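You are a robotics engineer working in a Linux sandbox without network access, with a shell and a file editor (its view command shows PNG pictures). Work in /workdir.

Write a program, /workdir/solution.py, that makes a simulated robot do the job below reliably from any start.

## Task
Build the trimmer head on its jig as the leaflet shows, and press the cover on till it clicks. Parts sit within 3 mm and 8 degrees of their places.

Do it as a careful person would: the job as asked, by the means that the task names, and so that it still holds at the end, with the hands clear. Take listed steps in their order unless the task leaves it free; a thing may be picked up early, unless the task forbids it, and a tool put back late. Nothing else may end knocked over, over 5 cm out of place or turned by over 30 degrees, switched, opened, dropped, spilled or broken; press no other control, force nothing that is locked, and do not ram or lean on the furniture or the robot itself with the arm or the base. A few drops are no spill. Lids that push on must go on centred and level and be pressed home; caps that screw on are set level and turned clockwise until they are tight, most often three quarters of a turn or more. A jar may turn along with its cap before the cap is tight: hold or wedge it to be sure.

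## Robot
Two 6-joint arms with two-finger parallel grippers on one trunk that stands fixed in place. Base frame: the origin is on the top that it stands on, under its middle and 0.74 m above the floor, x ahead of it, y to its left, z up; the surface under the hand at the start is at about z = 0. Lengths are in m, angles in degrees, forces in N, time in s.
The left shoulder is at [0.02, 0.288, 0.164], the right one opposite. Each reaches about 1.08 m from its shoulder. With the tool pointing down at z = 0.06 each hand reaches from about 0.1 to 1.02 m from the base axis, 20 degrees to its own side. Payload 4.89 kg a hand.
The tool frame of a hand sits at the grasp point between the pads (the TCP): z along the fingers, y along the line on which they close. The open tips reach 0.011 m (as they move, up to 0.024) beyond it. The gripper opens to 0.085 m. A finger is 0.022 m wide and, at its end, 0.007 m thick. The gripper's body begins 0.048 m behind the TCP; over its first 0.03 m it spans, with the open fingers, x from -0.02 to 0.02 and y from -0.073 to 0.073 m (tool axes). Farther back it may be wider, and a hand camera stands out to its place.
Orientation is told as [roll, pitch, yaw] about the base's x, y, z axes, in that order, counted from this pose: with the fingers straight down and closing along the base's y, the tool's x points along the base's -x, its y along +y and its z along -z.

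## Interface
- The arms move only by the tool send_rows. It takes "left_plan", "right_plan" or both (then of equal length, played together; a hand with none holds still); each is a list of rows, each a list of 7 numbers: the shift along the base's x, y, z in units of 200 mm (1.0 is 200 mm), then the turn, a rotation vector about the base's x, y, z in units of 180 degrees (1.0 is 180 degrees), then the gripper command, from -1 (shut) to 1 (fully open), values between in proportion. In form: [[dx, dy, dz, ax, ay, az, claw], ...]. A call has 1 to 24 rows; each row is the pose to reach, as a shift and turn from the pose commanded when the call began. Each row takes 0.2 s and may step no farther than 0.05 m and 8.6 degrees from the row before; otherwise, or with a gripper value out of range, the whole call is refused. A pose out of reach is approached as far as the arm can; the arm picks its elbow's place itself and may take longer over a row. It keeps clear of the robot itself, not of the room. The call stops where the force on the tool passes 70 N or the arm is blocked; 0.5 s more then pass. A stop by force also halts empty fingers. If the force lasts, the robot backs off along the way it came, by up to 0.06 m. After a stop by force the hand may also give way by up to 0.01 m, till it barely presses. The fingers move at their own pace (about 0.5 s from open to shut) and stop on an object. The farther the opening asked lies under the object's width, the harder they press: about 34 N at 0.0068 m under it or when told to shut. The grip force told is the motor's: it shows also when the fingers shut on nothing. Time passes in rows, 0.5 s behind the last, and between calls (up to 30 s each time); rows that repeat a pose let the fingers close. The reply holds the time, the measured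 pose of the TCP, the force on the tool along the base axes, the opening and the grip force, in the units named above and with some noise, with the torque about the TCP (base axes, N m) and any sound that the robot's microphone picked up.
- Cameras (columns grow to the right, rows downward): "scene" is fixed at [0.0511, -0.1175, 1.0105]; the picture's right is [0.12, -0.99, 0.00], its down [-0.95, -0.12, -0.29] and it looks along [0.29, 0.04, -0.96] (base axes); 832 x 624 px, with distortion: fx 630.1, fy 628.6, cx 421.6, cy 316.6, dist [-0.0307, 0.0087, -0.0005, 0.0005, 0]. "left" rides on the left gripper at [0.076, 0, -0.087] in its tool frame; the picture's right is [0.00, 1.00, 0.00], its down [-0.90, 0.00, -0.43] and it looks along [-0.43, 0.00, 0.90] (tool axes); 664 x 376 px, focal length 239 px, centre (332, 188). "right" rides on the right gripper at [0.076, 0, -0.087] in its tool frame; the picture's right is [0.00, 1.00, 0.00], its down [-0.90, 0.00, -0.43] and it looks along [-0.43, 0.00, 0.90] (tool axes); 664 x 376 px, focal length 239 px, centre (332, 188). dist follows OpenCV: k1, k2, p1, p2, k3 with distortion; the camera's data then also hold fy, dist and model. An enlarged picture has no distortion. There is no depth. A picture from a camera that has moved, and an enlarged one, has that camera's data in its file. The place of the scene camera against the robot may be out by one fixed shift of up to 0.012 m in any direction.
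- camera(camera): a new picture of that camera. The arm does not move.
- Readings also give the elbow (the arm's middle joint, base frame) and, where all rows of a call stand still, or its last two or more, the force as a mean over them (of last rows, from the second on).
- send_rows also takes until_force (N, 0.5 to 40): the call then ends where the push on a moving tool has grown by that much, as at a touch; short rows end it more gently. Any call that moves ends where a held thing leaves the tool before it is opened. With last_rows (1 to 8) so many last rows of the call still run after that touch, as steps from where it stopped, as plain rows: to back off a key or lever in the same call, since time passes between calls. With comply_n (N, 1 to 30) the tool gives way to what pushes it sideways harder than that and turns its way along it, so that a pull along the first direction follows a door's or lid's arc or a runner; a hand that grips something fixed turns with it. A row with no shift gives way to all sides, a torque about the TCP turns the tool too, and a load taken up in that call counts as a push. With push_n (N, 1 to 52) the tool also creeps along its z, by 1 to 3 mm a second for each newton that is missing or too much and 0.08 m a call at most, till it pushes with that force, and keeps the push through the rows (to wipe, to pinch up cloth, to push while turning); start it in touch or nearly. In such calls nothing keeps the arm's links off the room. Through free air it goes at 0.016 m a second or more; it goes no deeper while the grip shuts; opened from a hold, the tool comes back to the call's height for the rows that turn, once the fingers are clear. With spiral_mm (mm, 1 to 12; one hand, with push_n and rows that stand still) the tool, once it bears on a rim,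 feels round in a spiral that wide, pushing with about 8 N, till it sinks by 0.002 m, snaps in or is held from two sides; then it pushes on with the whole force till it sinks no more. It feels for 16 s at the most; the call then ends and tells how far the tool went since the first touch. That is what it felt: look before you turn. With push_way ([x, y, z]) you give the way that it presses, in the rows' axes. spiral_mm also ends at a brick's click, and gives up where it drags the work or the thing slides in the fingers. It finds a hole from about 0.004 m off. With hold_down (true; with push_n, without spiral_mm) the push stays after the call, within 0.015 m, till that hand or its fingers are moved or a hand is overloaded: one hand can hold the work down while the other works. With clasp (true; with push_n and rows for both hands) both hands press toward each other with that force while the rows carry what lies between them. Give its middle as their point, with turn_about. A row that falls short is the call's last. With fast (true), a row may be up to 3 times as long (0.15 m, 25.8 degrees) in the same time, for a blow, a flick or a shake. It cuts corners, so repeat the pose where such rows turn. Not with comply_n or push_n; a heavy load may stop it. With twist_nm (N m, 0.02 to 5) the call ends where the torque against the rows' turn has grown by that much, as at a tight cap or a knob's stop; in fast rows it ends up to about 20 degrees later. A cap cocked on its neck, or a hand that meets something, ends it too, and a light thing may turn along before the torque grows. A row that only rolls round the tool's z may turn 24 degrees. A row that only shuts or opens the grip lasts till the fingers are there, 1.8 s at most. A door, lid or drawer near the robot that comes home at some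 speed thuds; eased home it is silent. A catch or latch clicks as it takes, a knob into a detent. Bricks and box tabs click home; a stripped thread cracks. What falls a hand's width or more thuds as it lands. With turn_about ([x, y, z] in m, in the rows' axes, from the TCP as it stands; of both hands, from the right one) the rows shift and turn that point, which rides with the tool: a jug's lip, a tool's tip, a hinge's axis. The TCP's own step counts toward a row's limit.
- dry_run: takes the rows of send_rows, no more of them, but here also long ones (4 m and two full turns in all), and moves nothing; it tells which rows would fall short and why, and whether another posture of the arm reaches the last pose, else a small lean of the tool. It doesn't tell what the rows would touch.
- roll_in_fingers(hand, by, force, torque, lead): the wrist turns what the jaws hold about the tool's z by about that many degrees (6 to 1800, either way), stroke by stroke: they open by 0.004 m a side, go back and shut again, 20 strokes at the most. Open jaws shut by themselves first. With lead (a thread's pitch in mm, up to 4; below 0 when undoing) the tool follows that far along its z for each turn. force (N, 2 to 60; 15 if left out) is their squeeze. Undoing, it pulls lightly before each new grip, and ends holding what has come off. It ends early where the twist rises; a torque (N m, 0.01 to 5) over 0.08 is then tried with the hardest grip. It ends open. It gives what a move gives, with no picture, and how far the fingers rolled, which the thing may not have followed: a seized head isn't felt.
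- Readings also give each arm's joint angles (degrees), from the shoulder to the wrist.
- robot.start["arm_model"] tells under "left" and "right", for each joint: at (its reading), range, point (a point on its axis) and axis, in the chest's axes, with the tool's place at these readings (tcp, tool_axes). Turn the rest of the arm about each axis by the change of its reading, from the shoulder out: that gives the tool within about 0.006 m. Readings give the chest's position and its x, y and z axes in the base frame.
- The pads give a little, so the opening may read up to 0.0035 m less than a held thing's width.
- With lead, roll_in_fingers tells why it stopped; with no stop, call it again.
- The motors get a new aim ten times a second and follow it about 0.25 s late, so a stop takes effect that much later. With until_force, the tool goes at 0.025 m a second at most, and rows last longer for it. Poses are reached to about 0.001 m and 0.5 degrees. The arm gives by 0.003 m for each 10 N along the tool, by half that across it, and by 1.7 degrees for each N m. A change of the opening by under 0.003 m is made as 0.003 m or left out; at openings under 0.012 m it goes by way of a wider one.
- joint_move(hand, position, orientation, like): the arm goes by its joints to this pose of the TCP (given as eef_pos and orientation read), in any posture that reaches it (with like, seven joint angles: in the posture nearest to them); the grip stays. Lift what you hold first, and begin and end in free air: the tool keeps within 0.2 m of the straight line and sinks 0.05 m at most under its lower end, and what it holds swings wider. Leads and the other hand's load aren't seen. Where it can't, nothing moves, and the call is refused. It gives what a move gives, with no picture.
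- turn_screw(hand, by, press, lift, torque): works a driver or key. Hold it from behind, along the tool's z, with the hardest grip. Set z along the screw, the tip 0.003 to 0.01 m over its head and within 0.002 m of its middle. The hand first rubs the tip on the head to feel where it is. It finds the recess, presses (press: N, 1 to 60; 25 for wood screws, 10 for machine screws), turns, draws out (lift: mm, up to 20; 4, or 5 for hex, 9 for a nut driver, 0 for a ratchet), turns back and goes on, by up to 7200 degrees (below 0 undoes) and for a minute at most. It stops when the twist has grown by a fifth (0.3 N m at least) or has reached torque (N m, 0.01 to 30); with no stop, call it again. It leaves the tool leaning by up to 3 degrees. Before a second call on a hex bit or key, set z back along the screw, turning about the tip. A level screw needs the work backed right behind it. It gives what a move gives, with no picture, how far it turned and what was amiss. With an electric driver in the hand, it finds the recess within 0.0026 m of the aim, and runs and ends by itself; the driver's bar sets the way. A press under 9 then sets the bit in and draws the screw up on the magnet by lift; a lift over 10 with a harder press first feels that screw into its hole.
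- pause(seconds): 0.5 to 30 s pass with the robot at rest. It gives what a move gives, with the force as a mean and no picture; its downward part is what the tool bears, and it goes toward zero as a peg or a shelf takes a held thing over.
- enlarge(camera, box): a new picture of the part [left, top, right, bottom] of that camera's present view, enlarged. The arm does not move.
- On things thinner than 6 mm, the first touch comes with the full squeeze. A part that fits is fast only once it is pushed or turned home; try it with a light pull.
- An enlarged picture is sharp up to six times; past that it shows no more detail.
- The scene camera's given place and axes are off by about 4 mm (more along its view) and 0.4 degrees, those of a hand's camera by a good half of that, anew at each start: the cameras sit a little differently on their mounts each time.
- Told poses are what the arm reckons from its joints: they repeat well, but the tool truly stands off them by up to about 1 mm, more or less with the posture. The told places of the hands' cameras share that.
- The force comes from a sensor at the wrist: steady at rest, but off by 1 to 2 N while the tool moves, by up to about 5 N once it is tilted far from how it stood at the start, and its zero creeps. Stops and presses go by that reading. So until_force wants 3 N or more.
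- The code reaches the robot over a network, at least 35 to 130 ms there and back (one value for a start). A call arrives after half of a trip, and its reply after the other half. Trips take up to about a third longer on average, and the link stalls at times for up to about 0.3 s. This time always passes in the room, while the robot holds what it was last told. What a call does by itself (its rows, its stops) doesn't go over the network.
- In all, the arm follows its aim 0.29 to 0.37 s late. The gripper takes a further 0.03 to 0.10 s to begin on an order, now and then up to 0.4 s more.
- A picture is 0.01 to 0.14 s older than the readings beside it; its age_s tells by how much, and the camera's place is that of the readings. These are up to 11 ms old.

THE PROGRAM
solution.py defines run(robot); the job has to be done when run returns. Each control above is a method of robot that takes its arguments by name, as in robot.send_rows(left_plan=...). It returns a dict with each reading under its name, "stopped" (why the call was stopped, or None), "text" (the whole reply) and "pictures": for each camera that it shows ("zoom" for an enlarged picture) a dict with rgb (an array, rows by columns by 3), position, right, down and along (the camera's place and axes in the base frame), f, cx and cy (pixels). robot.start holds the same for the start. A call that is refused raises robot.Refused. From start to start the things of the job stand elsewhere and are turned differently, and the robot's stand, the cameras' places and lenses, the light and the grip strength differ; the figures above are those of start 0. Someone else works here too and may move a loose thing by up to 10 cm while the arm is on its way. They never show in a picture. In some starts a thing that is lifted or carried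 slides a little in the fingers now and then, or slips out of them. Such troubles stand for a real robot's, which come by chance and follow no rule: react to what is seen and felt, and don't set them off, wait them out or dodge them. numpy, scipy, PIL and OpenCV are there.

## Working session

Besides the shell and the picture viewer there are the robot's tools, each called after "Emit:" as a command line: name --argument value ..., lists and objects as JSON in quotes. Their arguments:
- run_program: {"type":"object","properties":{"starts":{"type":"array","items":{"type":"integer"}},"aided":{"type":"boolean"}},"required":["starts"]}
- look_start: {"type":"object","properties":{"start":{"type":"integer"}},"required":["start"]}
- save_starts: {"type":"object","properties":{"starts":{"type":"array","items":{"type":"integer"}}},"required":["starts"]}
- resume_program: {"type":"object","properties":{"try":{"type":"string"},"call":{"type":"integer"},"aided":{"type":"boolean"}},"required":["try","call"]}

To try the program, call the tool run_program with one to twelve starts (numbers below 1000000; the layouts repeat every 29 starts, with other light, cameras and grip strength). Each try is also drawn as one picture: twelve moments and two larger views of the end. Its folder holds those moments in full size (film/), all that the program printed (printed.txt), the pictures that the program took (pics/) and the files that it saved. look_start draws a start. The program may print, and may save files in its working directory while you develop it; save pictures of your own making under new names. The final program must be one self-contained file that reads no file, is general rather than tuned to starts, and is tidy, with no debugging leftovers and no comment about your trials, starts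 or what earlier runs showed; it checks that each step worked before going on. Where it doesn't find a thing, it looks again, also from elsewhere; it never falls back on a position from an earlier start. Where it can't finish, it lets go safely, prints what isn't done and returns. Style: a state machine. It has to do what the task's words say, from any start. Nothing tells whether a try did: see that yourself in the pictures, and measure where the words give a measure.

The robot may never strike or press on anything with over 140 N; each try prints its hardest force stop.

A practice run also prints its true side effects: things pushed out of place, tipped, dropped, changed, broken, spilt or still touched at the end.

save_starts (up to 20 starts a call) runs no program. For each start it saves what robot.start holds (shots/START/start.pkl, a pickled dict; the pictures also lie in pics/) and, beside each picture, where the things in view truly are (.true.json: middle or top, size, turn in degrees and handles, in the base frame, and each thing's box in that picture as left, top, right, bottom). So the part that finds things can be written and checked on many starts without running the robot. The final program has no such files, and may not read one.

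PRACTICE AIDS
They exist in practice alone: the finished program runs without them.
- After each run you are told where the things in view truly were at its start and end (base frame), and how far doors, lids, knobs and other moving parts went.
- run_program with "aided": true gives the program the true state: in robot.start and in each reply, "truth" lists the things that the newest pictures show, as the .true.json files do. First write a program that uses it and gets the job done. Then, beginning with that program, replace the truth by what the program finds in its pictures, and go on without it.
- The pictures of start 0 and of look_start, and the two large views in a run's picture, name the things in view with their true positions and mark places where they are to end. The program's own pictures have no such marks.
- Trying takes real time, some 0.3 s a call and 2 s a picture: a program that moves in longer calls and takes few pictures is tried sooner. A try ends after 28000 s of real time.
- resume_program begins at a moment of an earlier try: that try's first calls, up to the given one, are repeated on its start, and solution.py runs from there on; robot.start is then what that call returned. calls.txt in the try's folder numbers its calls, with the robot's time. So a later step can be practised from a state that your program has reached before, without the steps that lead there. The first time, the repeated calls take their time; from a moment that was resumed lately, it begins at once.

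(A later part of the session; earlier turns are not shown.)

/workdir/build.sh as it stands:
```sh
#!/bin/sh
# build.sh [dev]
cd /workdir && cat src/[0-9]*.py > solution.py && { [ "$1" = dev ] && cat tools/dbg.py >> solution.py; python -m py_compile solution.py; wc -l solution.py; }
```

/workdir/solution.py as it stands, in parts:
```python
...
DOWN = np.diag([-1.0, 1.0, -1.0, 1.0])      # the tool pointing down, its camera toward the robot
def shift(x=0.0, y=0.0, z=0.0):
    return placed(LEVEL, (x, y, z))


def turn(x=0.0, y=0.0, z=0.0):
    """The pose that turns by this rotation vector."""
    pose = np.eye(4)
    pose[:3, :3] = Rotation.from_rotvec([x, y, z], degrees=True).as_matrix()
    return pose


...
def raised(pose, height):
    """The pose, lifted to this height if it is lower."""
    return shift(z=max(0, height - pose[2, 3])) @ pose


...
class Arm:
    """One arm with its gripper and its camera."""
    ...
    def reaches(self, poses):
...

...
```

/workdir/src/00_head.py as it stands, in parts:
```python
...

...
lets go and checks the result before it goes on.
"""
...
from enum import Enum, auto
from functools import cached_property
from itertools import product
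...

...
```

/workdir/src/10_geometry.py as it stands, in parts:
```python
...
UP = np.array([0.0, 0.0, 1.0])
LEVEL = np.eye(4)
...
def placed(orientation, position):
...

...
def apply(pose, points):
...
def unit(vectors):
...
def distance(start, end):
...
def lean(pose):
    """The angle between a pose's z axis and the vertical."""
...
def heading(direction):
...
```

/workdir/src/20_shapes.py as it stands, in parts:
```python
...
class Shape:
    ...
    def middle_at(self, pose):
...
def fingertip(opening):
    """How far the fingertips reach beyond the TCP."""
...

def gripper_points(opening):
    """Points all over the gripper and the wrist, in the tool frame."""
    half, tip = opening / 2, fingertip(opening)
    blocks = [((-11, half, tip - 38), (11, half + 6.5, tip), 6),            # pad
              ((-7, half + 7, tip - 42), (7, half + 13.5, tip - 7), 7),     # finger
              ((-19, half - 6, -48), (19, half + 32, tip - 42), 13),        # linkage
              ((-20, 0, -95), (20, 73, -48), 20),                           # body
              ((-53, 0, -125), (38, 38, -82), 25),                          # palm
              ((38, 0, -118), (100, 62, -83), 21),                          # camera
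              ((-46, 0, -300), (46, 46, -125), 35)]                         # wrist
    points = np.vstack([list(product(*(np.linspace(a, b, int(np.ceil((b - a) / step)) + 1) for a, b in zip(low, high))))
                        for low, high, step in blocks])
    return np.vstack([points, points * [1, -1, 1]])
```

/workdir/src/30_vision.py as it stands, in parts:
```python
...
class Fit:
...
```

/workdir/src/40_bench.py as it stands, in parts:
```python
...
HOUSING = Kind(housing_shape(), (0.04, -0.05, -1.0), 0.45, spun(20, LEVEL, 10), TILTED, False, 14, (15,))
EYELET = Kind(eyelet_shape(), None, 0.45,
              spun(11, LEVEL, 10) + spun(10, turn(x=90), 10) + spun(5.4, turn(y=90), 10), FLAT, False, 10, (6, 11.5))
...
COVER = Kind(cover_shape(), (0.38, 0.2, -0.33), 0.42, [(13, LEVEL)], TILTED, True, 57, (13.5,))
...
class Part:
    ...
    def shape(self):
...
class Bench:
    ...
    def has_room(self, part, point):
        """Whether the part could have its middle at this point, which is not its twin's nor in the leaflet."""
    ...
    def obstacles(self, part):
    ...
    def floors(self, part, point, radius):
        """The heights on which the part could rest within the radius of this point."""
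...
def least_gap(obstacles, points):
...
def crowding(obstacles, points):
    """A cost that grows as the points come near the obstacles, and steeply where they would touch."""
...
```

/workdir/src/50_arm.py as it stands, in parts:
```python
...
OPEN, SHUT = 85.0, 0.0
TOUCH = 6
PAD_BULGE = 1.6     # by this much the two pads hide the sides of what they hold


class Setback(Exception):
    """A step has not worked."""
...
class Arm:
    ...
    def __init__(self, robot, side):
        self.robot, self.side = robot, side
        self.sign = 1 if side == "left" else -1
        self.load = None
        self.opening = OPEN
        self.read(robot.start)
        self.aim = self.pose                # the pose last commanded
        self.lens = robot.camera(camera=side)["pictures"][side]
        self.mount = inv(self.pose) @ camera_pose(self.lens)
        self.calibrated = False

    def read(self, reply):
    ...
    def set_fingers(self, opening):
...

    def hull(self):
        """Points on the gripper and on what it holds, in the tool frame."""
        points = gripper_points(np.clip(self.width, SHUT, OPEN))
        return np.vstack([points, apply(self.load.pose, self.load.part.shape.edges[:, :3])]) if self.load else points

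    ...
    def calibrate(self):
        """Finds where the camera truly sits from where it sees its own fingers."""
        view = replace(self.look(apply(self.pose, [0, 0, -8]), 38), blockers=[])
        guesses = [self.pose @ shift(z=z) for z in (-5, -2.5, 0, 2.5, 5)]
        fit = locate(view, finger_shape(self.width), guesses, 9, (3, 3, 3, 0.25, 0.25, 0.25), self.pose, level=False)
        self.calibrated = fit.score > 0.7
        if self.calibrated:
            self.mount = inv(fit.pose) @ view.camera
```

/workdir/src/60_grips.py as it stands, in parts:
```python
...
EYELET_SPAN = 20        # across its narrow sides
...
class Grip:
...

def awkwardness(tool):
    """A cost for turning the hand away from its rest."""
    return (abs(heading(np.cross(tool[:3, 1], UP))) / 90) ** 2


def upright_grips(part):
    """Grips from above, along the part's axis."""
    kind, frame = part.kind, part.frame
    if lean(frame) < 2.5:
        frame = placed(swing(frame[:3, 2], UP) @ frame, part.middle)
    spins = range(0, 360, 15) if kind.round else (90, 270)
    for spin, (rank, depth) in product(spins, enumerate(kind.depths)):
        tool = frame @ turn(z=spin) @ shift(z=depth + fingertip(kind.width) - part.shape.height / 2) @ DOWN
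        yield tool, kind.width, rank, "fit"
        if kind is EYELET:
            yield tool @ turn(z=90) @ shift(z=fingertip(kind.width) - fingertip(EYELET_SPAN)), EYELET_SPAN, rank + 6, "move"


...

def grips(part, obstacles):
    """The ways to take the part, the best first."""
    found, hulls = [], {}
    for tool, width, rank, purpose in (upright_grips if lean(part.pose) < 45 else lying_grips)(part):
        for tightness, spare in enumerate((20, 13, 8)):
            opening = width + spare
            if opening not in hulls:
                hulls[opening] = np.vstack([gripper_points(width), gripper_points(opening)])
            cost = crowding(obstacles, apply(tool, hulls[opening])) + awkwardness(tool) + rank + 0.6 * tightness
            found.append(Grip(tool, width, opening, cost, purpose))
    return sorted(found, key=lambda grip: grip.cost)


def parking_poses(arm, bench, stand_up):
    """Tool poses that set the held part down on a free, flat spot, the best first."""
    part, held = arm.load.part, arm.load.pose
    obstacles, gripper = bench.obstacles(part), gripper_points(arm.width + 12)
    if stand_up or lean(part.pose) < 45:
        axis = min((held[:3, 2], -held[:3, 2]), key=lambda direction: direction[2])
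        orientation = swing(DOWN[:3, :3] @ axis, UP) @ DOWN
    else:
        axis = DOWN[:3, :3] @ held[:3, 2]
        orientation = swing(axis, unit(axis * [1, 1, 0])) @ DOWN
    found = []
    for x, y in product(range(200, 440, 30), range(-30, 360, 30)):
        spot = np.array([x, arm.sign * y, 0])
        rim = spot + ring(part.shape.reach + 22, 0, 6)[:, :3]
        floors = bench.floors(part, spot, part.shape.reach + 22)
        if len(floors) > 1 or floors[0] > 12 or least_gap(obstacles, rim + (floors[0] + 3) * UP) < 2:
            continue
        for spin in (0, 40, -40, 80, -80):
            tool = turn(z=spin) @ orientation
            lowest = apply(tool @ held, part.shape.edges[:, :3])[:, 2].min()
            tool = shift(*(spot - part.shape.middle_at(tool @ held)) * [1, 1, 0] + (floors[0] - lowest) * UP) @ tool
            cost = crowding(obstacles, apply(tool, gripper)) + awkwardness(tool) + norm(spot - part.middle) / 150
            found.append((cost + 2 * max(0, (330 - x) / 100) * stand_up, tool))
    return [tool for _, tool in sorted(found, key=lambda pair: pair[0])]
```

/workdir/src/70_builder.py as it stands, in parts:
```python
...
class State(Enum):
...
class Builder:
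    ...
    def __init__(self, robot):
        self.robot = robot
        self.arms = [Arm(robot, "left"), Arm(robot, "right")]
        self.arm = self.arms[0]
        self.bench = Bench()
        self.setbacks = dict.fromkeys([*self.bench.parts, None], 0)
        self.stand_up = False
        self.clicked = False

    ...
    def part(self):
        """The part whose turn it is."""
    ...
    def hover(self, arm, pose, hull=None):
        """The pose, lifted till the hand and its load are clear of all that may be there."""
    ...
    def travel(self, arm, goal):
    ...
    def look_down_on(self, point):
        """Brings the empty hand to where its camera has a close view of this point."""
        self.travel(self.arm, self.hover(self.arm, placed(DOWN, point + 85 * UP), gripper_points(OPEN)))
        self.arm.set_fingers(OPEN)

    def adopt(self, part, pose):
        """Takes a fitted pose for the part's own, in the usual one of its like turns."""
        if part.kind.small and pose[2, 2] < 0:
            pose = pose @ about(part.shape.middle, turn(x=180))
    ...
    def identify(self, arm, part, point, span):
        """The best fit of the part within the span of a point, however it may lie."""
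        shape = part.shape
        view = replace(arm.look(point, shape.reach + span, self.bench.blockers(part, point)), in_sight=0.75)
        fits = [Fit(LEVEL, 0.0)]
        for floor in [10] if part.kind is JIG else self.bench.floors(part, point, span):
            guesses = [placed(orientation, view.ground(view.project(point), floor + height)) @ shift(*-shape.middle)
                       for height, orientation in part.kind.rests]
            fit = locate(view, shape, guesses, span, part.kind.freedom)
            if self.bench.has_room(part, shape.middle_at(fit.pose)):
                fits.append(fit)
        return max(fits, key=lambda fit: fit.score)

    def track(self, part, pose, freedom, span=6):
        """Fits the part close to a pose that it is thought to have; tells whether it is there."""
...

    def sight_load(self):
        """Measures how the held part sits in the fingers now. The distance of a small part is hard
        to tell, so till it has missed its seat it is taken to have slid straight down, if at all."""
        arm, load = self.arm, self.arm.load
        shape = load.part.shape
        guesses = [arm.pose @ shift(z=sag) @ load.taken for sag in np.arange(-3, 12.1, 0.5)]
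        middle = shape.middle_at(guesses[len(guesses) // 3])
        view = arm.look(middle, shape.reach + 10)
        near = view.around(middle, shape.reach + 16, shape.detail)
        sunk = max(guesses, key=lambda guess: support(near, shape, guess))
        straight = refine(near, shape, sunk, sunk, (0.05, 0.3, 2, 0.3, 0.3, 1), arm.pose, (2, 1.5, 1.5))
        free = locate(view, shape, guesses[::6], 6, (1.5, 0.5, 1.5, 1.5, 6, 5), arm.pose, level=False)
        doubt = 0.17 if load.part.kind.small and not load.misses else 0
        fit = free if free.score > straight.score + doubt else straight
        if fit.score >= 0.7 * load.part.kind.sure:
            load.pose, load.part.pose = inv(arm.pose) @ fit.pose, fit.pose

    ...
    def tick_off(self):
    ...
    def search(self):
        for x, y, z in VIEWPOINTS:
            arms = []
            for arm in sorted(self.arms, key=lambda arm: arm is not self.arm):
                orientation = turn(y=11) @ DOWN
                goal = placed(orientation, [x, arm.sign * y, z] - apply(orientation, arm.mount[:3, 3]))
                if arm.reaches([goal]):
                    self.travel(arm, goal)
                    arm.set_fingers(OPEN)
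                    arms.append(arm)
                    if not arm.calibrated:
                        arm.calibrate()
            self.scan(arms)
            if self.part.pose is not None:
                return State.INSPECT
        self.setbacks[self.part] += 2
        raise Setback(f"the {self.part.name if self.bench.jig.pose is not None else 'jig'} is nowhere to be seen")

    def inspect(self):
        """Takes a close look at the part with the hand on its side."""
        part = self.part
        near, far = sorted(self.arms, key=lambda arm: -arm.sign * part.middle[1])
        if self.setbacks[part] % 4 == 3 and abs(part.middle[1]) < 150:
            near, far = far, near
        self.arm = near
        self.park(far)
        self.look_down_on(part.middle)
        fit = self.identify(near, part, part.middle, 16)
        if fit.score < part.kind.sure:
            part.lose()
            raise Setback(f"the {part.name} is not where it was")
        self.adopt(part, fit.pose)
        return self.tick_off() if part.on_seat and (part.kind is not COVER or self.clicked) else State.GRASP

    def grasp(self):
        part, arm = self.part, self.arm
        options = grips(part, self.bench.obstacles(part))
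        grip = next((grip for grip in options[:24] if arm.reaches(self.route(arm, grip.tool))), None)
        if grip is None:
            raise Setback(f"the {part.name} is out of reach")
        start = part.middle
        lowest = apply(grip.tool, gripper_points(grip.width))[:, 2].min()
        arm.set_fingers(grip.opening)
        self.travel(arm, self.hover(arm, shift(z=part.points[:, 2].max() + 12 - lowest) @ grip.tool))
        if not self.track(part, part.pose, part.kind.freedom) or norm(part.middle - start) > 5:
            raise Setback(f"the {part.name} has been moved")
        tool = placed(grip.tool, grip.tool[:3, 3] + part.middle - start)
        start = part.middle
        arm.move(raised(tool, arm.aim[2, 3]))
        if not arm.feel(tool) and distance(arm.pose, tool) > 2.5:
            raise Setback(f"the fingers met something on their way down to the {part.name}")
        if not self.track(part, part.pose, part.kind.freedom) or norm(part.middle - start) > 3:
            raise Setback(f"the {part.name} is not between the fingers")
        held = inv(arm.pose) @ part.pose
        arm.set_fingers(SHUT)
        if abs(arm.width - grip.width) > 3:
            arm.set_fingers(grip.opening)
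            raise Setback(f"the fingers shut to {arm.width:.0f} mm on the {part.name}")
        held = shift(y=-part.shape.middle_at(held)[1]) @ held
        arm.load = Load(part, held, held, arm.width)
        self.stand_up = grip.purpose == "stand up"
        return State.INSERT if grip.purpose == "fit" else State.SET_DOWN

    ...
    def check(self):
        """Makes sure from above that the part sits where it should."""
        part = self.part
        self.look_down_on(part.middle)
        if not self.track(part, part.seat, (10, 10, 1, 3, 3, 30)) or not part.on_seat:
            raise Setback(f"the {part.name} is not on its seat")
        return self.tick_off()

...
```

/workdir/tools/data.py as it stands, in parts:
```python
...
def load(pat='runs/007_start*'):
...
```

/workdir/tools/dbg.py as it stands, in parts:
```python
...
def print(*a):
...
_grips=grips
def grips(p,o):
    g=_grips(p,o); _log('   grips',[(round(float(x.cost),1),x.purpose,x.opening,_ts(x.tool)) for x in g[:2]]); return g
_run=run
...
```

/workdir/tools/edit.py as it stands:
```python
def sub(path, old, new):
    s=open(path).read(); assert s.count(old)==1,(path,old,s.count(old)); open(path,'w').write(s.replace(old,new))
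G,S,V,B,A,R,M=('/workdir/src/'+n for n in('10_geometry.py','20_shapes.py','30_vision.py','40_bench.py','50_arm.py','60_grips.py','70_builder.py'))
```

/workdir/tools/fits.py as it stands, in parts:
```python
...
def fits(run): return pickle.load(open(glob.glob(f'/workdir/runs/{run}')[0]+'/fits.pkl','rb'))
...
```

```bash
cd /workdir && python - <<'E'
import json,glob,numpy as np
rows=[]
for n in range(29):
    seen={}
    for f in glob.glob(f'shots/{n}/pics/*.true.json'):
        d=json.load(open(f))
        things=d if isinstance(d,list) else d.get('things',d)
        for t in things:
            p=t.get('middle') or t.get('top')
            if any(k in t['name'] for k in('housing','eyelet','spring','spool','knob','cover')):
                seen[(t['name'],round(p[0],3),round(p[1],3))]=p
    for k,p in seen.items():
        r=np.hypot(p[0]*1000-60,abs(p[1])*1000-420)
        rows.append((round(r),n,k,p[2]))
rows.sort()
for r in rows[:16]: print(r)
P=np.array([[r[2][1],r[2][2]] for r in rows]); print(P.min(0),P.max(0),len(rows))
E
ls runs/010_start108; grep -n "spring" runs/010_start108/log.txt | cut -c1-220 | head -70
```

```text
calls.txt
film
film.png
fits.pkl
log.txt
pics
printed.txt
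solution.py
16:   6.2    fit#9 identify spring 0.51 mid[ 255.1 -183.    10. ] lean 1.9 yaw 60.2 d[ 1.4  6.2 -0. ]
17:   6.2    fit#10 identify spring 0.48 mid[ 257.  -175.    19.8] lean 0.9 yaw 178.4 d[1.8 7.1 0.1]
106:  94.2 INSPECT spring left cpu 14
109: 100.4    fit#31 identify spring 0.53 mid[ 262.6 -174.6   10.5] lean 2.6 yaw 108.3 d[7.5 8.5 0.5]
110: 100.4    fit#32 identify spring 0.52 mid[ 258.2 -174.9   19.7] lean 0.6 yaw -63.8 d[7.3 8.1 0.1]
111: 100.4 GRASP spring right cpu 15
115: 105.4    fit#33 track spring 0.48 mid[ 261.5 -173.5   10.8] lean 2.6 yaw 101.6 d[-1.1  1.1  0.4]
118: 109.8    fit#34 track spring 0.44 mid[ 262.7 -173.9   11.1] lean 3.1 yaw 28.4 d[ 1.2 -0.4  0.3]
120: 111.4 INSERT spring right cpu 16
123: 115.5    fit#35 sight_load spring 0.49 mid[377.1  -1.4  99.7] lean 1.8 yaw 12.8 d[ 1.3 -0.4 -5.4]
124: 115.5    load spring taken [-1.2  0.  25.3] slid [0. 0. 0.] turned [-0. -0.  0.]
128: 119.4 ## insert: the spring stopped 27.0 mm from its seat
129: 119.4 RECOVER spring right cpu 17
131: 120.3 INSERT spring right cpu 17
133: 121.7    fit#37 sight_load spring 0.49 mid[374.9  -1.9 102.3] lean 1.1 yaw 12.3 d[-0.3 -0.5 -2.7]
134: 121.7    load spring taken [-1.2  0.  25.3] slid [ 0.3 -0.5 -0.3] turned [ 1.   0.1 -0.1]
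138: 125.6 ## insert: the spring stopped 27.3 mm from its seat
139: 125.6 RECOVER spring right cpu 18
141: 126.5 SET_DOWN spring right cpu 18
147: 134.4 INSPECT spring right cpu 18
151: 142.1    fit#39 identify spring 0.49 mid[ 377.  -119.6   19.6] lean 0.6 yaw -58.5 d[-1.4  0.5 -0. ]
152: 142.1 GRASP spring left cpu 19
156: 146.0    fit#40 track spring 0.51 mid[ 376.8 -119.5   19.6] lean 0.6 yaw -58.1 d[-0.3  0.1  0. ]
159: 150.2    fit#41 track spring 0.48 mid[ 376.4 -119.4   19.6] lean 0.1 yaw -177.0 d[-0.4  0.1 -0. ]
161: 151.8 INSERT spring left cpu 20
164: 155.2    fit#42 sight_load spring 0.51 mid[374.9  -1.1 102.2] lean 0.4 yaw -176.3 d[-0.3 -0.  -2.3]
165: 155.2    load spring taken [ 0.2 -0.  20.1] slid [-0.  -0.1 -0.3] turned [-0.  0. -0.]
169: 160.4 RELEASE spring left cpu 20
172: 162.7 CHECK spring left cpu 20
176: 166.5    fit#44 track spring 0.54 mid[376.9  -1.   51.5] lean 1.9 yaw -29.1 d[ 1.1 -0.4  0. ]
177: 166.5 ## the spring is in placeTraceback (most recent call last):
  File "<stdin>", line 11, in <module>
TypeError: 'NoneType' object is not subscriptable
```

```bash
cd /workdir && python - <<'E'
import json,glob,numpy as np
rows=[]
for n in range(29):
    seen={}
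    for f in glob.glob(f'shots/{n}/pics/*.true.json'):
        d=json.load(open(f))
        things=d if isinstance(d,list) else d.get('things',d)
        for t in things:
            p=t.get('middle') or t.get('top')
            if p and any(k in t['name'] for k in('housing','eyelet','spring','spool','knob','cover')):
                seen[(t['name'],round(p[0],3),round(p[1],3))]=p
    for k,p in seen.items():
        r=np.hypot(p[0]*1000-60,abs(p[1])*1000-420)
        rows.append((round(r),n,k,p[2]))
rows.sort()
for r in rows[:12]: print(r)
P=np.array([[r[2][1],r[2][2]] for r in rows]); print(P.min(0),P.max(0),len(rows))
E
cat src/[0-6]*.py > solution.py && cat >> solution.py <<'E'

def run(robot):
    L,R=Arm(robot,'left'),Arm(robot,'right')
    out=open('log.txt','w')
    def P(*a): print(*a,file=out,flush=True)
    base=np.array([60,420,0.])
    for z in (32,105):
      for phi in ((0,-50) if z==32 else (-20,)):
        for name,rot in [('0',turn())]+[(f'rad{a}',turn(y=a)) for a in (15,30)]+[(f'tan{a}',turn(x=a)) for a in (30,-30)]:
            s=''
            for r in range(260,99,-20):
                g=shift(*base)@turn(z=phi)@shift(r,0,z)@rot@DOWN
                s+='o' if L.reaches([raised(L.aim,250),raised(g,250),g]) else 'X'
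            P('z',z,'phi',phi,name.ljust(7),s,'(r=260..100)')
E
```

```text
Traceback (most recent call last):
  File "<stdin>", line 17, in <module>
ValueError: zero-size array to reduction operation minimum which has no identity
```

Emit:
resume_program --try "010_start98" --call 62

```text
start 98: the program ran to its end; ended at 78 s after 137 calls; force stops 0; side effects: none; picture: runs/012_start98/film.png
truly, at the start (base frame, m): head housing middle [0.337, 0.243, 0.03], turned -108.0 degrees; line eyelet middle [0.277, 0.369, 0.021], turned 42.0 degrees; line eyelet middle [0.227, 0.189, 0.021], turned -80.0 degrees; feed spring middle [0.152, 0.087, 0.01], turned -109.0 degrees; wound spool middle [0.43, -0.059, 0.028], turned 155.0 degrees; bump knob middle [0.259, -0.015, 0.025], turned 135.0 degrees; head cover middle [0.402, -0.239, 0.02], turned -46.0 degrees; head leaflet middle [0.597, 0.088, 0.133], turned -89.0 degrees; head jig middle [0.325, 0.1, 0.029], turned -90.0 degrees; head kit board middle [0.325, 0.1, 0.009], turned -90.0 degrees
truly, at the end (base frame, m): head housing middle [0.325, 0.1, 0.058], turned -90.0 degrees; line eyelet middle [0.277, 0.369, 0.021], turned 42.0 degrees; line eyelet middle [0.227, 0.189, 0.021], turned -80.0 degrees; feed spring middle [0.152, 0.087, 0.01], turned -109.0 degrees; wound spool middle [0.43, -0.059, 0.028], turned 155.0 degrees; bump knob middle [0.259, -0.015, 0.025], turned 135.0 degrees; head cover middle [0.402, -0.239, 0.02], turned -46.0 degrees; head jig middle [0.325, 0.1, 0.029], turned -90.0 degrees; head kit board middle [0.325, 0.1, 0.009], turned -90.0 degrees; towel middle [0.288, 0.654, 0.022], its own corners [[0.257, 0.736, 0.003], [0.18, 0.659, 0.008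], [0.399, 0.598, 0.003], [0.345, 0.724, 0.021]], 25% lying open; head leaflet middle [0.597, 0.088, 0.133], turned -89.0 degrees
```

```bash
cd /workdir && cat runs/012_start98/log.txt
```

```text
z 32 phi 0 0       oXXXXXXXX (r=260..100)
z 32 phi 0 rad15   oooooXXXX (r=260..100)
z 32 phi 0 rad30   ooooooXXX (r=260..100)
z 32 phi 0 tan30   ooXXXXXXX (r=260..100)
z 32 phi 0 tan-30  oooXXXXXX (r=260..100)
z 32 phi -50 0       oXXXXXXXX (r=260..100)
z 32 phi -50 rad15   oooooXXXX (r=260..100)
z 32 phi -50 rad30   ooooooXXX (r=260..100)
z 32 phi -50 tan30   ooXXXXXXX (r=260..100)
z 32 phi -50 tan-30  oooXXXXXX (r=260..100)
z 105 phi -20 0       ooooXXXXX (r=260..100)
z 105 phi -20 rad15   oooooXXXX (r=260..100)
z 105 phi -20 rad30   ooooooXXX (r=260..100)
z 105 phi -20 tan30   oooooXXXX (r=260..100)
z 105 phi -20 tan-30  oooXXXXXX (r=260..100)
```

```bash
cd /workdir && ls shots/3 shots/3/pics 2>/dev/null | head -20; f=$(find shots/3 -name '*.true.json' | head -1); python -c "
import json,sys
d=json.load(open('$f')); print(type(d)); print(json.dumps(d)[:900])"
```

```text
shots/3:
pics
start.pkl

shots/3/pics:
000_left.json
000_left.png
000_left.true.json
000_right.json
000_right.png
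000_right.true.json
000_scene.json
000_scene.png
000_scene.true.json
<class 'dict'>
{"time_s": 0.0, "things": [{"name": "head housing", "centre": [0.41, 0.205, 0.03], "size": [0.09, 0.1, 0.04], "yaw": -90.0, "tilt": 0, "foot_top_z": [0.01, 0.05], "box": [268, 272, 331, 339]}, {"name": "line eyelet", "centre": [0.399, 0.279, 0.021], "size": [0.01, 0.02, 0.022], "yaw": 13.0, "tilt": 0, "foot_top_z": [0.01, 0.032], "box": [245, 312, 263, 327]}, {"name": "line eyelet", "centre": [0.259, 0.148, 0.021], "size": [0.01, 0.02, 0.022], "yaw": -72.0, "tilt": 0, "foot_top_z": [0.01, 0.032], "box": [340, 383, 352, 402]}, {"name": "feed spring", "centre": [0.239, 0.046, 0.01], "size": [0.021, 0.021, 0.02], "yaw": 34.0, "tilt": 0, "foot_top_z": [0.0, 0.02], "box": [408, 389, 422, 405]}, {"name": "wound spool", "centre": [0.425, -0.09, 0.028], "size": [0.074, 0.074, 0.036], "yaw": -90.0, "tilt": 0, "foot_top_z": [0.01, 0.046], "box": [459, 249, 506, 297]}, {"name": "bump knob", "centre
```

```bash
cd /workdir && python - <<'E'
import json,glob,numpy as np
rows=[]
for n in range(29):
    seen={}
    for f in glob.glob(f'shots/{n}/pics/*.true.json'):
        for t in json.load(open(f))['things']:
            p=t.get('centre')
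            if p and any(k in t['name'] for k in('housing','eyelet','spring','spool','knob','cover')):
                seen[(t['name'],round(p[0],3),round(p[1],3))]=p
    for k,p in seen.items():
        r=np.hypot(p[0]*1000-60,abs(p[1])*1000-420)
        rows.append((round(r),n,k,p[2]))
rows.sort()
for r in rows[:10]: print(r)
P=np.array([[r[2][1],r[2][2]] for r in rows]); print(P.min(0),P.max(0),len(rows))
E
```

```text
(223, 11, ('line eyelet', 0.277, 0.369), 0.021)
(241, 23, ('line eyelet', 0.269, 0.299), 0.021)
(246, 17, ('line eyelet', 0.287, 0.325), 0.021)
(260, 18, ('bump knob', 0.273, -0.271), 0.025)
(267, 4, ('bump knob', 0.178, -0.18), 0.015)
(271, 1, ('line eyelet', 0.314, 0.326), 0.021)
(272, 15, ('line eyelet', 0.303, 0.298), 0.021)
(280, 23, ('head cover', 0.31, -0.293), 0.021)
(283, 26, ('line eyelet', 0.31, 0.288), 0.021)
(284, 22, ('line eyelet', 0.293, 0.258), 0.021)
[ 0.152 -0.385] [0.521 0.369] 202
```

```bash
cd /workdir && sed -n 40,60p runs/010_start98/log.txt | cut -c1-200; echo; grep -h "##" runs/009_start*/log.txt runs/010_start*/log.txt | grep -v "in place\|is built" | sed 's/^ *[0-9.]* ## //; s/[0-9.]* mm/N mm/' | sort | uniq -c | sort -rn
```

```text
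  29.6    r n8  at [ 379.6 -400.   330.2] rv[0.2 0.1 0.1] err[-0.4  0.   0.2] w 85.1 F[-0.1  0.2  0. ]  
  32.4    l n10  at [338.2 243.3 114.7] rv[-0.1  0.1 -0.1] err[-0.  -0.2  0.1] w 85.1 F[ 0.5 -0.1  0.3]  
  32.4    fit#32 identify housing 0.69 mid[337.8 243.1  29.3] lean 0.3 yaw 72.0 d[-0.2 -0.5 -0.7]
  32.4 GRASP housing left cpu 20
  32.4    grips [(0.0, 'fit', 34, '[337.8 243.1  48.8] rv[  0.  -0. -18.]'), (0.6, 'fit', 27, '[337.8 243.1  48.8] rv[  0.  -0. -18.]')]
  34.9    l n2  at [338.2 243.4 114.6] rv[-0.1  0.1 -0.1] err[-0.  -0.1  0. ] w 34.3 F[ 0.6 -0.2  0.6]  
  36.7    l n5  at [337.1 243.3  85.4] rv[ -0.1   0.2 -17.9] err[-0.7  0.2 -0.4] w 34.3 F[0.9 0.2 0.7]  
  36.7    fit#33 track housing 0.59 mid[337.5 243.   29.4] lean 0.3 yaw 72.0 d[-0.3 -0.   0. ]
  38.1    l n1  at [337.1 243.3  85.4] rv[ -0.1   0.2 -17.9] err[-0.4  0.3 -0.3] w 34.3 F[0.2 0.2 0.5]  
  40.9    l n10 {'until_force': 6} at [337.7 242.9  49.1] rv[  0.1  -0.2 -17.9] err[ 0.2 -0.1  0.3] w 34.3 F[ 0.  -0.5  0.1]  
  40.9    fit#34 track housing 0.60 mid[337.5 243.   29.6] lean 0.2 yaw 72.0 d[ 0.  -0.   0.3]
  42.7    l n2  at [337.7 242.9  49.2] rv[ -0.   -0.2 -17.9] err[ 0.2 -0.1  0.4] w 14.1 F[ 0.2 -0.4  0.1]  
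  42.7 INSERT housing left cpu 21
  43.9    l n2  at [337.5 242.9 104.9] rv[  0.1  -0.2 -17.9] err[ 0.  -0.1  0.3] w 14.1 F[ 0.  -0.3 -0.3]  
  46.1    l n7  at [326.2 100.2 104.2] rv[ 0.  -0.3  0.1] err[-0.3 -0.6 -0.3] w 14.1 F[-0.6 -0.1 -0.8]  
  46.1    fit#35 sight_load housing 0.59 mid[326.  100.2  84.8] lean 0.3 yaw 90.0 d[-0.   0.  -2.9]
  46.1    load housing taken [ 0.3  0.  19.5] slid [ 0.   0.  -0.1] turned [-0. -0.  0.]
  46.1    fit#36 track jig 0.71 mid[325.5  99.9  28.2] lean 0.2 yaw -0.0 d[-0.7 -1.  -0.3]
  48.2    l n1  at [326.3  99.5 105. ] rv[ 0.  -0.3  0.1] err[ 0.5 -0.3  0.6] w 14.1 F[-0.5 -0.4 -0.8]  
  50.4    l n9 {'until_force': 6} at [326.3  99.9  83.3] rv[ 0.  -0.2  0.1] err[ 0.5  0.1 12.2] w 14.1 F[-1.1  0.  -0.5] stopped in row 8 (left hand): the force on the tool changed by as much as was a
  50.4 ## insert: the housing stopped 6.2 mm from its seat

     10 grasp: the first eyelet is out of reach
      4 insert: the spool slipped out of the fingers
      3 inspect: the first eyelet is not where it was
      3 insert: the second eyelet stopped N mm from its seat
      2 insert: the spring stopped N mm from its seat
      2 insert: the housing stopped N mm from its seat
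      2 insert: the housing slipped out of the fingers
      1 not done: first eyelet, second eyelet, spring, spool, knob, cover
      1 inspect: the second eyelet is not where it was
      1 inspect: the knob is not where it was
      1 inspect: the housing is not where it was
      1 inspect: the cover is not where it was
      1 insert: the second eyelet slipped out of the fingers
      1 grasp: the knob has been moved
      1 grasp: the cover has been moved
```

```bash
cd /workdir && cat > tools/scores.py <<'E'
import re,glob,sys,collections,numpy as np
S=collections.defaultdict(list)
for f in sum((glob.glob(f'runs/{p}_start*/log.txt') for p in sys.argv[1:]),[]):
    st=None
    for l in open(f):
        w=l.split()
        if len(w)>1 and w[1].isupper() and len(w[1])>3: st=w[1]
        m=re.search(r'fit#(\d+) (\w+) (\w+) ([\d.-]+) mid',l)
        if m and st not in('SEARCH',): S[st,m[2],m[3]].append((float(m[4]),f.split('/')[1][:3]+'_'+f.split('/')[1][9:],m[1]))
        if m and m[3]=='fingers': S['cal','',''].append((float(m[4]),f.split('/')[1][9:],m[1]))
for k in sorted(S):
    v=sorted(S[k]); print(' '.join(k).ljust(28),len(v),'med %.2f'%np.median([x[0] for x in v]),' '.join(f'{x[0]:.2f}({x[1]}#{x[2]})' for x in v[:3]))
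E
python tools/scores.py 009 010
```

```text
CHECK track cover            23 med 0.67 0.56(009_62#56) 0.58(009_67#111) 0.60(010_97#63)
CHECK track eyelet           46 med 0.67 0.57(009_59#29) 0.57(009_62#32) 0.60(009_59#23)
CHECK track housing          24 med 0.61 0.55(009_59#17) 0.58(009_71#19) 0.58(009_77#18)
CHECK track knob             23 med 0.67 0.63(009_62#50) 0.63(010_97#56) 0.64(009_60#47)
CHECK track spool            23 med 0.72 0.63(010_97#50) 0.64(009_62#44) 0.65(009_67#97)
CHECK track spring           23 med 0.50 0.42(010_95#40) 0.46(009_60#35) 0.47(009_71#40)
GRASP track cover            47 med 0.66 0.04(010_108#58) 0.50(010_95#54) 0.50(010_97#59)
GRASP track eyelet           100 med 0.72 0.63(009_62#20) 0.64(009_60#26) 0.64(010_97#28)
GRASP track housing          52 med 0.63 0.53(009_59#14) 0.54(009_59#13) 0.55(009_71#16)
GRASP track knob             47 med 0.71 0.04(010_92#52) 0.56(009_62#46) 0.61(009_67#101)
GRASP track spool            54 med 0.68 0.61(009_76#48) 0.63(010_95#43) 0.63(010_97#46)
GRASP track spring           58 med 0.51 0.43(009_84#37) 0.44(009_71#34) 0.44(010_108#34)
INSERT sight_load cover      23 med 0.60 0.49(010_97#61) 0.50(009_67#109) 0.51(009_62#54)
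INSERT sight_load eyelet     49 med 0.65 0.55(009_60#27) 0.56(009_67#83) 0.56(009_71#23)
INSERT sight_load housing    26 med 0.59 0.53(009_67#35) 0.55(009_59#15) 0.55(009_60#14)
INSERT sight_load knob       23 med 0.63 0.54(010_95#50) 0.58(009_62#48) 0.59(009_60#45)
INSERT sight_load spool      23 med 0.65 0.55(009_67#95) 0.59(009_62#42) 0.59(010_95#44)
INSERT sight_load spring     25 med 0.48 0.44(009_67#89) 0.44(010_95#38) 0.45(009_62#36)
INSERT track housing         120 med 0.53 0.41(009_60#52) 0.41(009_62#55) 0.41(009_67#90)
INSERT track jig             26 med 0.71 0.57(009_71#18) 0.58(009_67#36) 0.58(009_77#17)
INSERT track spool           23 med 0.62 0.58(010_107#46) 0.59(010_108#55) 0.59(010_97#55)
INSPECT identify cover       33 med 0.66 0.05(010_108#59) 0.57(010_95#53) 0.58(009_62#51)
INSPECT identify eyelet      72 med 0.74 0.03(009_84#27) 0.16(009_67#38) 0.21(009_67#52)
INSPECT identify housing     27 med 0.71 0.09(010_94#10) 0.63(009_59#12) 0.66(009_71#14)
INSPECT identify knob        27 med 0.68 0.08(010_92#53) 0.55(009_62#45) 0.62(009_67#98)
INSPECT identify spool       30 med 0.73 0.68(009_67#92) 0.68(010_97#45) 0.70(009_62#39)
INSPECT identify spring      35 med 0.49 0.39(009_83#47) 0.41(010_93#32) 0.43(009_83#50)
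cal                          48 med 0.92 0.71(67#0) 0.75(67#1) 0.79(77#0)
```

```bash
cd /workdir && python tools/fits.py 009_start67 0 1 && grep -n "fingers" runs/009_start67/log.txt runs/009_start77/log.txt | cut -c1-200
```

```text
runs/009_start67/log.txt:6:   5.0    fit#0 calibrate fingers 0.71 mid[391.1 190.9 413.3] lean 11.1 yaw -180.0 d[ -2.6   0.3 -12.7]
runs/009_start67/log.txt:8:   7.4    fit#1 calibrate fingers 0.75 mid[ 391.8 -191.1  421.6] lean 11.1 yaw -180.0 d[-2.1 -0.9 -3.9]
runs/009_start77/log.txt:6:   4.3    fit#0 calibrate fingers 0.79 mid[394.2 190.  415.6] lean 10.9 yaw -179.8 d[  1.6   0.7 -10. ]
runs/009_start77/log.txt:8:   6.5    fit#1 calibrate fingers 0.94 mid[ 393.9 -192.3  417.7] lean 10.9 yaw 179.9 d[ 0.2 -2.1 -8. ]
runs/009_start77/log.txt:150: 135.8 ## insert: the spool slipped out of the fingers
```

View /workdir/scratch/m2.png

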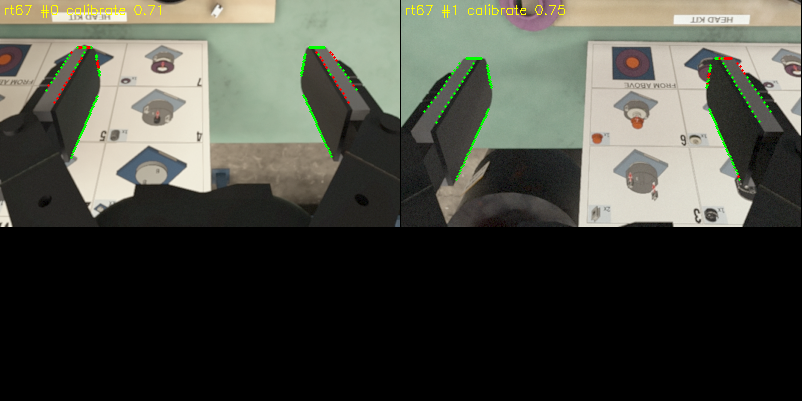

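```bash
cd /workdir && python - <<'E'
exec(open('/workdir/tools/edit.py').read())
sub(A,'''PAD_BULGE = 1.6     # by this much the two pads hide the sides of what they hold
''','''PAD_BULGE = 1.6     # by this much the two pads hide the sides of what they hold
ARM_ROOM = 260      # nearer than this to the axis of its foot, the wrist may meet its own arm
WRIST = (0, 0, -240)
''')
sub(A,'''        self.calibrated = False
''','''        self.calibration = 0.55             # the score that a new calibration has to beat
        foot = robot.start["arm_model"][side]["point"][0]
        self.foot = 1000 * (robot.start["chest position"] + np.dot(foot, robot.start["chest axes"]))
''')
sub(A,'''    def hull(self):
''','''    def roomy(self, point):
        """The nearest point that is far enough from the arm's foot."""
        outward = (point - self.foot) * [1, 1, 0]
        return point + unit(outward) * max(0, ARM_ROOM - norm(outward))

    def cramp(self, point):
        return norm(self.roomy(point) - point)

    def awkwardness(self, tool):
        """A cost for turning the hand away from its rest, and for cramping the wrist."""
        return (heading(np.cross(tool[:3, 1], UP)) / 90) ** 2 + (self.cramp(apply(tool, WRIST)) / 15) ** 2

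    def hull(self):
''')
sub(A,'''        """Finds where the camera truly sits from where it sees its own fingers."""
        view = replace(''','''        """Opens the hand and finds where the camera truly sits from where it sees the fingers."""
        self.set_fingers(OPEN)
        if self.calibration > 0.85:
            return
        view = replace(''')
sub(A,'''        self.calibrated = fit.score > 0.7
        if self.calibrated:
            self.mount = inv(fit.pose) @ view.camera
''','''        if fit.score > self.calibration:
            self.calibration, self.mount = fit.score, inv(fit.pose) @ view.camera
''')
sub(R,'''def awkwardness(tool):
    """A cost for turning the hand away from its rest."""
    return (abs(heading(np.cross(tool[:3, 1], UP))) / 90) ** 2


''','')
sub(R,'''    """Grips from above, along the part's axis."""
''','''    """Grips along the part's axis to fit it, or from aslant to move it to a better place."""
''')
sub(R,'''    spins = range(0, 360, 15) if kind.round else (90, 270)
    for spin, (rank, depth) in product(spins, enumerate(kind.depths)):
        tool = frame @ turn(z=spin) @ shift(z=depth + fingertip(kind.width) - part.shape.height / 2) @ DOWN
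        yield tool, kind.width, rank, "fit"
        if kind is EYELET:
            yield tool @ turn(z=90) @ shift(z=fingertip(kind.width) - fingertip(EYELET_SPAN)), EYELET_SPAN, rank + 6, "move"
''','''    spins = range(0, 360, 15) if kind.round else range(90, 360, 180) if kind is HOUSING else range(0, 360, 90)
    for spin, (rank, depth), slant in product(spins, enumerate(kind.depths), (0, 15, -15, 30, -30)):
        width = EYELET_SPAN if kind is EYELET and spin % 180 == 0 else kind.width
        tips = frame @ turn(z=spin) @ shift(z=depth + abs(slant) / 10 - part.shape.height / 2)
        tool = tips @ turn(y=slant) @ shift(z=fingertip(width)) @ DOWN
        if width == kind.width and not slant:
            yield tool, width, rank, "fit"
        else:
            yield tool, width, rank + 6 + abs(slant) / 30, "move"
''')
sub(R,'''def grips(part, obstacles):
    """The ways to take the part, the best first."""
    found, hulls = [], {}
    for tool, width, rank, purpose in (upright_grips if lean(part.pose) < 45 else lying_grips)(part):
        for tightness, spare in enumerate((20, 13, 8)):
            opening = width + spare
            if opening not in hulls:
                hulls[opening] = np.vstack([gripper_points(width), gripper_points(opening)])
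            cost = crowding(obstacles, apply(tool, hulls[opening])) + awkwardness(tool) + rank + 0.6 * tightness
            found.append(Grip(tool, width, opening, cost, purpose))
    return sorted(found, key=lambda grip: grip.cost)
''','''def grips(arm, part, obstacles):
    """The ways to take the part, the best first."""
    found = []
    for tool, width, rank, purpose in (upright_grips if lean(part.pose) < 45 else lying_grips)(part):
        options = []
        for tightness, opening in enumerate((width + 20, width + 13, width + 8)):
            swept = apply(tool, np.vstack([gripper_points(width), gripper_points(opening)]))
            options.append((crowding(obstacles, swept) + 0.6 * tightness, opening))
        cost, opening = min(options)
        found.append(Grip(tool, width, opening, cost + arm.awkwardness(tool) + rank, purpose))
    return sorted(found, key=lambda grip: grip.cost)
''')
sub(R,'''        if len(floors) > 1 or floors[0] > 12 or least_gap(obstacles, rim + (floors[0] + 3) * UP) < 2:
''','''        flat = len(floors) == 1 and floors[0] < 12
        if not flat or arm.cramp(spot) or least_gap(obstacles, rim + (floors[0] + 3) * UP) < 2:
''')
sub(R,'''+ awkwardness(tool) + norm(spot''','''+ arm.awkwardness(tool) + norm(spot''')
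sub(S,'''def gripper_points(opening):''','''@lru_cache
def gripper_points(opening):''')
sub('/workdir/src/00_head.py','from functools import cached_property','from functools import cached_property, lru_cache')
sub(M,'''        self.travel(self.arm, self.hover(self.arm, placed(DOWN, point + 85 * UP), gripper_points(OPEN)))
        self.arm.set_fingers(OPEN)
''','''        arm = self.arm
        self.travel(arm, self.hover(arm, placed(DOWN, arm.roomy(point) + 85 * UP), gripper_points(OPEN)))
        arm.calibrate()
''')
sub(M,'''                    arm.set_fingers(OPEN)
                    arms.append(arm)
                    if not arm.calibrated:
                        arm.calibrate()
''','''                    arm.calibrate()
                    arms.append(arm)
''')
sub(M,'''        fits = [Fit(LEVEL, 0.0)]
''','''        fits = [(0.0, Fit(LEVEL, 0.0))]
''')
sub(M,'''            if self.bench.has_room(part, shape.middle_at(fit.pose)):
                fits.append(fit)
        return max(fits, key=lambda fit: fit.score)
''','''            middle = shape.middle_at(fit.pose)
            if self.bench.has_room(part, middle):
                afloat_or_sunk = part.kind.small and floor != self.bench.floors(part, middle, 5).max()
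                fits.append((fit.score - 0.1 * afloat_or_sunk, fit))
        return max(fits, key=lambda pair: pair[0])[1]
''')
sub(M,'''    def sight_load(self):
''','''    def sees_seated(self, part):
        return self.track(part, part.seat, (10, 10, 1, 3, 3, 30)) and part.on_seat

    def sight_load(self):
''')
sub(M,'''        self.look_down_on(part.middle)
        fit = self.identify(near, part, part.middle, 16)
''','''        self.look_down_on(part.middle)
        if distance(part.pose, part.seat) < 30 and (part.kind is not COVER or self.clicked) and self.sees_seated(part):
            return self.tick_off()
        fit = self.identify(near, part, part.middle, 16)
''')
sub(M,'''        return self.tick_off() if part.on_seat and (part.kind is not COVER or self.clicked) else State.GRASP
''','''        return State.GRASP
''')
sub(M,'''        options = grips(part, self.bench.obstacles(part))
        grip = next((grip for grip in options[:24] if''','''        options = grips(arm, part, self.bench.obstacles(part))
        grip = next((grip for grip in options[:80] if''')
sub(M,'''        if not self.track(part, part.seat, (10, 10, 1, 3, 3, 30)) or not part.on_seat:
''','''        if not self.sees_seated(part):
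''')
sub('/workdir/tools/dbg.py','''def grips(p,o):
    g=_grips(p,o);''','''def grips(a,p,o):
    g=_grips(a,p,o);''')
E
python - <<'E'
import pickle
s=pickle.load(open('/workdir/shots/0/start.pkl','rb')); print(list(s)); print(s['chest position'],s['chest axes'], s['arm_model']['right']['point'][0])
E
./build.sh dev; cat tools/core.py
```

```text
['stopped', 'text', 'clock', 'left_eef_pos', 'left_orientation', 'left_contact_force', 'left_torque', 'left_width', 'left_grip_force', 'left_joint angles', 'left_elbow', 'right_eef_pos', 'right_orientation', 'right_contact_force', 'right_torque', 'right_width', 'right_grip_force', 'right_joint angles', 'right_elbow', 'chest position', 'chest axes', 'pictures', 'arm_model']
[-0.0, -0.0001, 0.164] [[1.0, -0.0002, 0.0], [0.0002, 1.0, 0.0], [0.0, 0.0, 1.0]] [0.06, -0.42, 0.0]
1355 solution.py
import glob,sys
sys.path.insert(0,'/workdir/tools')
for _f in sorted(glob.glob('/workdir/src/[0-9]*.py')): exec(compile(open(_f).read(),_f,'exec'))
from data import load,bgr
from montage import montage
def tool_of(e):
    T=np.eye(4); T[:3,:3]=Rotation.from_euler('xyz',e['ori'],degrees=True).as_matrix()@np.diag([-1,1,-1]); T[:3,3]=np.array(e['pos'])*1000; return T
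def view_of(e,cal=np.eye(4),fingers=True):
    p=e['pic']; C=np.eye(4); C[:3,:3]=Rotation.from_matrix(np.array([p['right'],p['down'],p['along']]).T).as_matrix(); C[:3,3]=p['position']*1000
    return View(p['rgb'],C@cal,p['f'],np.array([p['cx'],p['cy']])-0.5,[(finger_shape(e['w']*1000),tool_of(e))] if fingers else [])
def draw(view,shape,pose,label='',size=300,rad=None):
    v=view.around(apply(pose,shape.middle),rad or shape.reach*1.25,99); k=size/max(v.rgb.shape[:2])
    im=cv2.resize((255*(v.rgb[...,::-1]/255.)**0.6).astype(np.uint8),None,fx=k,fy=k,interpolation=cv2.INTER_CUBIC)
    P,n=outline(v,shape,pose)
    if len(P):
        off,q=nearest_edges(v,v.project(P),n,1.5)
        for a,g in zip(v.project(P),q*np.exp(-(off/1.1)**2)): cv2.circle(im,tuple(int(round((x+.5)*k-.5)) for x in a),1,(0,255,0) if g>.4 else (0,0,255),-1)
    out=np.zeros((size+1,size+1,3),np.uint8); out[:im.shape[0],:im.shape[1]]=im
    cv2.putText(out,label,(3,14),0,0.45,(0,255,255),1); return out
def calib(e):
    v=view_of(e,fingers=False); T=tool_of(e); F=finger_shape(e['w']*1000)
    f=locate(v,F,[T@shift(z=z) for z in(-3,0,3)],8,(3,3,3,.25,.25,.25),T,level=False)
    return np.linalg.inv(v.camera)@T@np.linalg.inv(f.pose)@v.camera
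np.set_printoptions(precision=2,suppress=True,linewidth=200)
```

```bash
cd /workdir && for f in runs/00[89]_start*/log.txt runs/010_start*/log.txt; do grep -B3 "slipped out" $f | grep -v "^--" | cut -c1-190 | sed "s|^|${f:5:12} |" | grep -v "INSERT" ; done | awk '{$1=$1};1' | cut -c1-200 | head -50
```

```text
008_start0/l 244.2 r n2 at [ 437.6 -318.1 43.2] rv[0.1 0. 0. ] err[0.3 0.1 0.5] w 56.8 F[-0.1 -0.5 -0.2]
008_start0/l 245.9 r n4 at [ 437.3 -318.2 144.2] rv[0. 0.2 0. ] err[-0. 0. 0.4] w 14.1 F[ 0.1 -0.7 -0.6] stopped in row 4 (right hand): the held thing left the tool; the commanded pose is now
008_start0/l 245.9 ## insert: the cover slipped out of the fingers
008_start0/l 273.1 r n2 at [ 435.6 -320.2 43.1] rv[0. 0. 0.] err[0.2 0.5 0.3] w 56.8 F[-1.1 -0.2 1.1]
008_start0/l 274.9 r n4 at [ 435. -321.2 144.1] rv[ 0. -0.1 0. ] err[-0.4 -0.5 0.2] w 12.7 F[-0.1 -0.5 -0.7] stopped in row 4 (right hand): the held thing left the tool; the commanded pose is n
008_start0/l 274.9 ## insert: the cover slipped out of the fingers
008_start44/ 1564.3 l n2 at [372.1 179.4 41.1] rv[ 0.3 -0.3 0.1] err[ 0.1 -0.4 -0.2] w 9.9 F[-0.6 0.2 0.7]
008_start44/ 1565.8 l n3 at [371.8 179.6 115. ] rv[ 0.3 -0.3 0.1] err[-0.2 -0.2 0.5] w 0.0 F[-0.2 -0.4 0.4]
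008_start44/ 1565.8 ## insert: the first eyelet slipped out of the fingers
009_start76/ 32.3 l n2 at [399.7 166.2 105.2] rv[ 0.2 0.1 80.5] err[-0.2 -0.5 0.3] w 24.1 F[-0.6 -0.1 -0.2]
009_start76/ 32.3 l n2 at [399.7 166.2 105.2] rv[ 0.2 0.1 80.5] err[-0.2 -0.5 0.3] w 24.1 F[-0.6 -0.1 -0.2]
009_start76/ 32.3 ## insert: the housing slipped out of the fingers
009_start76/ 60.0 l n2 at [403.8 165. 104.7] rv[ 0. 0. 81.5] err[ 0. -0.1 0. ] w 24.1 F[0.1 0.1 0.1]
009_start76/ 60.0 l n2 at [403.8 165. 104.7] rv[ 0. 0. 81.5] err[-0.1 -0.3 -0.2] w 24.1 F[0.1 0.1 0.1]
009_start76/ 60.0 ## insert: the housing slipped out of the fingers
009_start77/ 135.8 r n2 at [ 477.1 -107. 141.3] rv[-0.1 -0.2 -0.3] err[ 0.1 0.1 -0.1] w 42.1 F[ 0.7 0.4 -0.1]
009_start77/ 135.8 r n3 at [ 477.1 -107. 141.3] rv[-0.1 -0.2 -0.3] err[-0.2 -0. -0.2] w 42.1 F[ 0.7 0.4 -0.1]
009_start77/ 135.8 ## insert: the spool slipped out of the fingers
010_start92/ 83.3 l n2 at [316.3 215. 122.9] rv[ -0.1 -0.3 -71.6] err[-0.5 -0. -0.1] w 20.0 F[ 0. -0.2 -0.4]
010_start92/ 83.3 l n3 at [316.3 215. 122.9] rv[ -0.1 -0.3 -71.6] err[-0.5 -0. -0.1] w 20.0 F[ 0. -0.2 -0.4]
010_start92/ 83.3 ## insert: the second eyelet slipped out of the fingers
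010_start94/ 169.5 r n2 at [425.5 -90.1 141.3] rv[0.1 0.1 0.1] err[ 0.1 -0.1 0.1] w 41.9 F[-0.1 0.1 -0.2]
010_start94/ 169.5 r n3 at [425.5 -90.1 141.3] rv[0.1 0.1 0.1] err[ 0.1 -0.2 0.1] w 41.9 F[-0.1 0.1 -0.2]
010_start94/ 169.5 ## insert: the spool slipped out of the fingers
010_start94/ 196.0 r n2 at [424.3 -90.4 141.1] rv[ 0.1 -0. -0.3] err[ 0. 0. -0.2] w 41.9 F[-0.7 -0.1 -0.6]
010_start94/ 196.0 r n3 at [424.3 -90.4 141.1] rv[ 0.1 -0. -0.3] err[ 0.3 -0.1 -0.3] w 41.9 F[-0.7 -0.1 -0.6]
010_start94/ 196.0 ## insert: the spool slipped out of the fingers
010_start94/ 223.0 r n2 at [425.3 -89. 142. ] rv[-0.2 -0.1 -0. ] err[0. 0. 0.2] w 41.9 F[-0.3 -0.4 0. ]
010_start94/ 223.0 r n3 at [425.3 -89. 142. ] rv[-0.2 -0.1 -0. ] err[0.1 0.1 0.4] w 41.9 F[-0.3 -0.4 0. ]
010_start94/ 223.0 ## insert: the spool slipped out of the fingers
```

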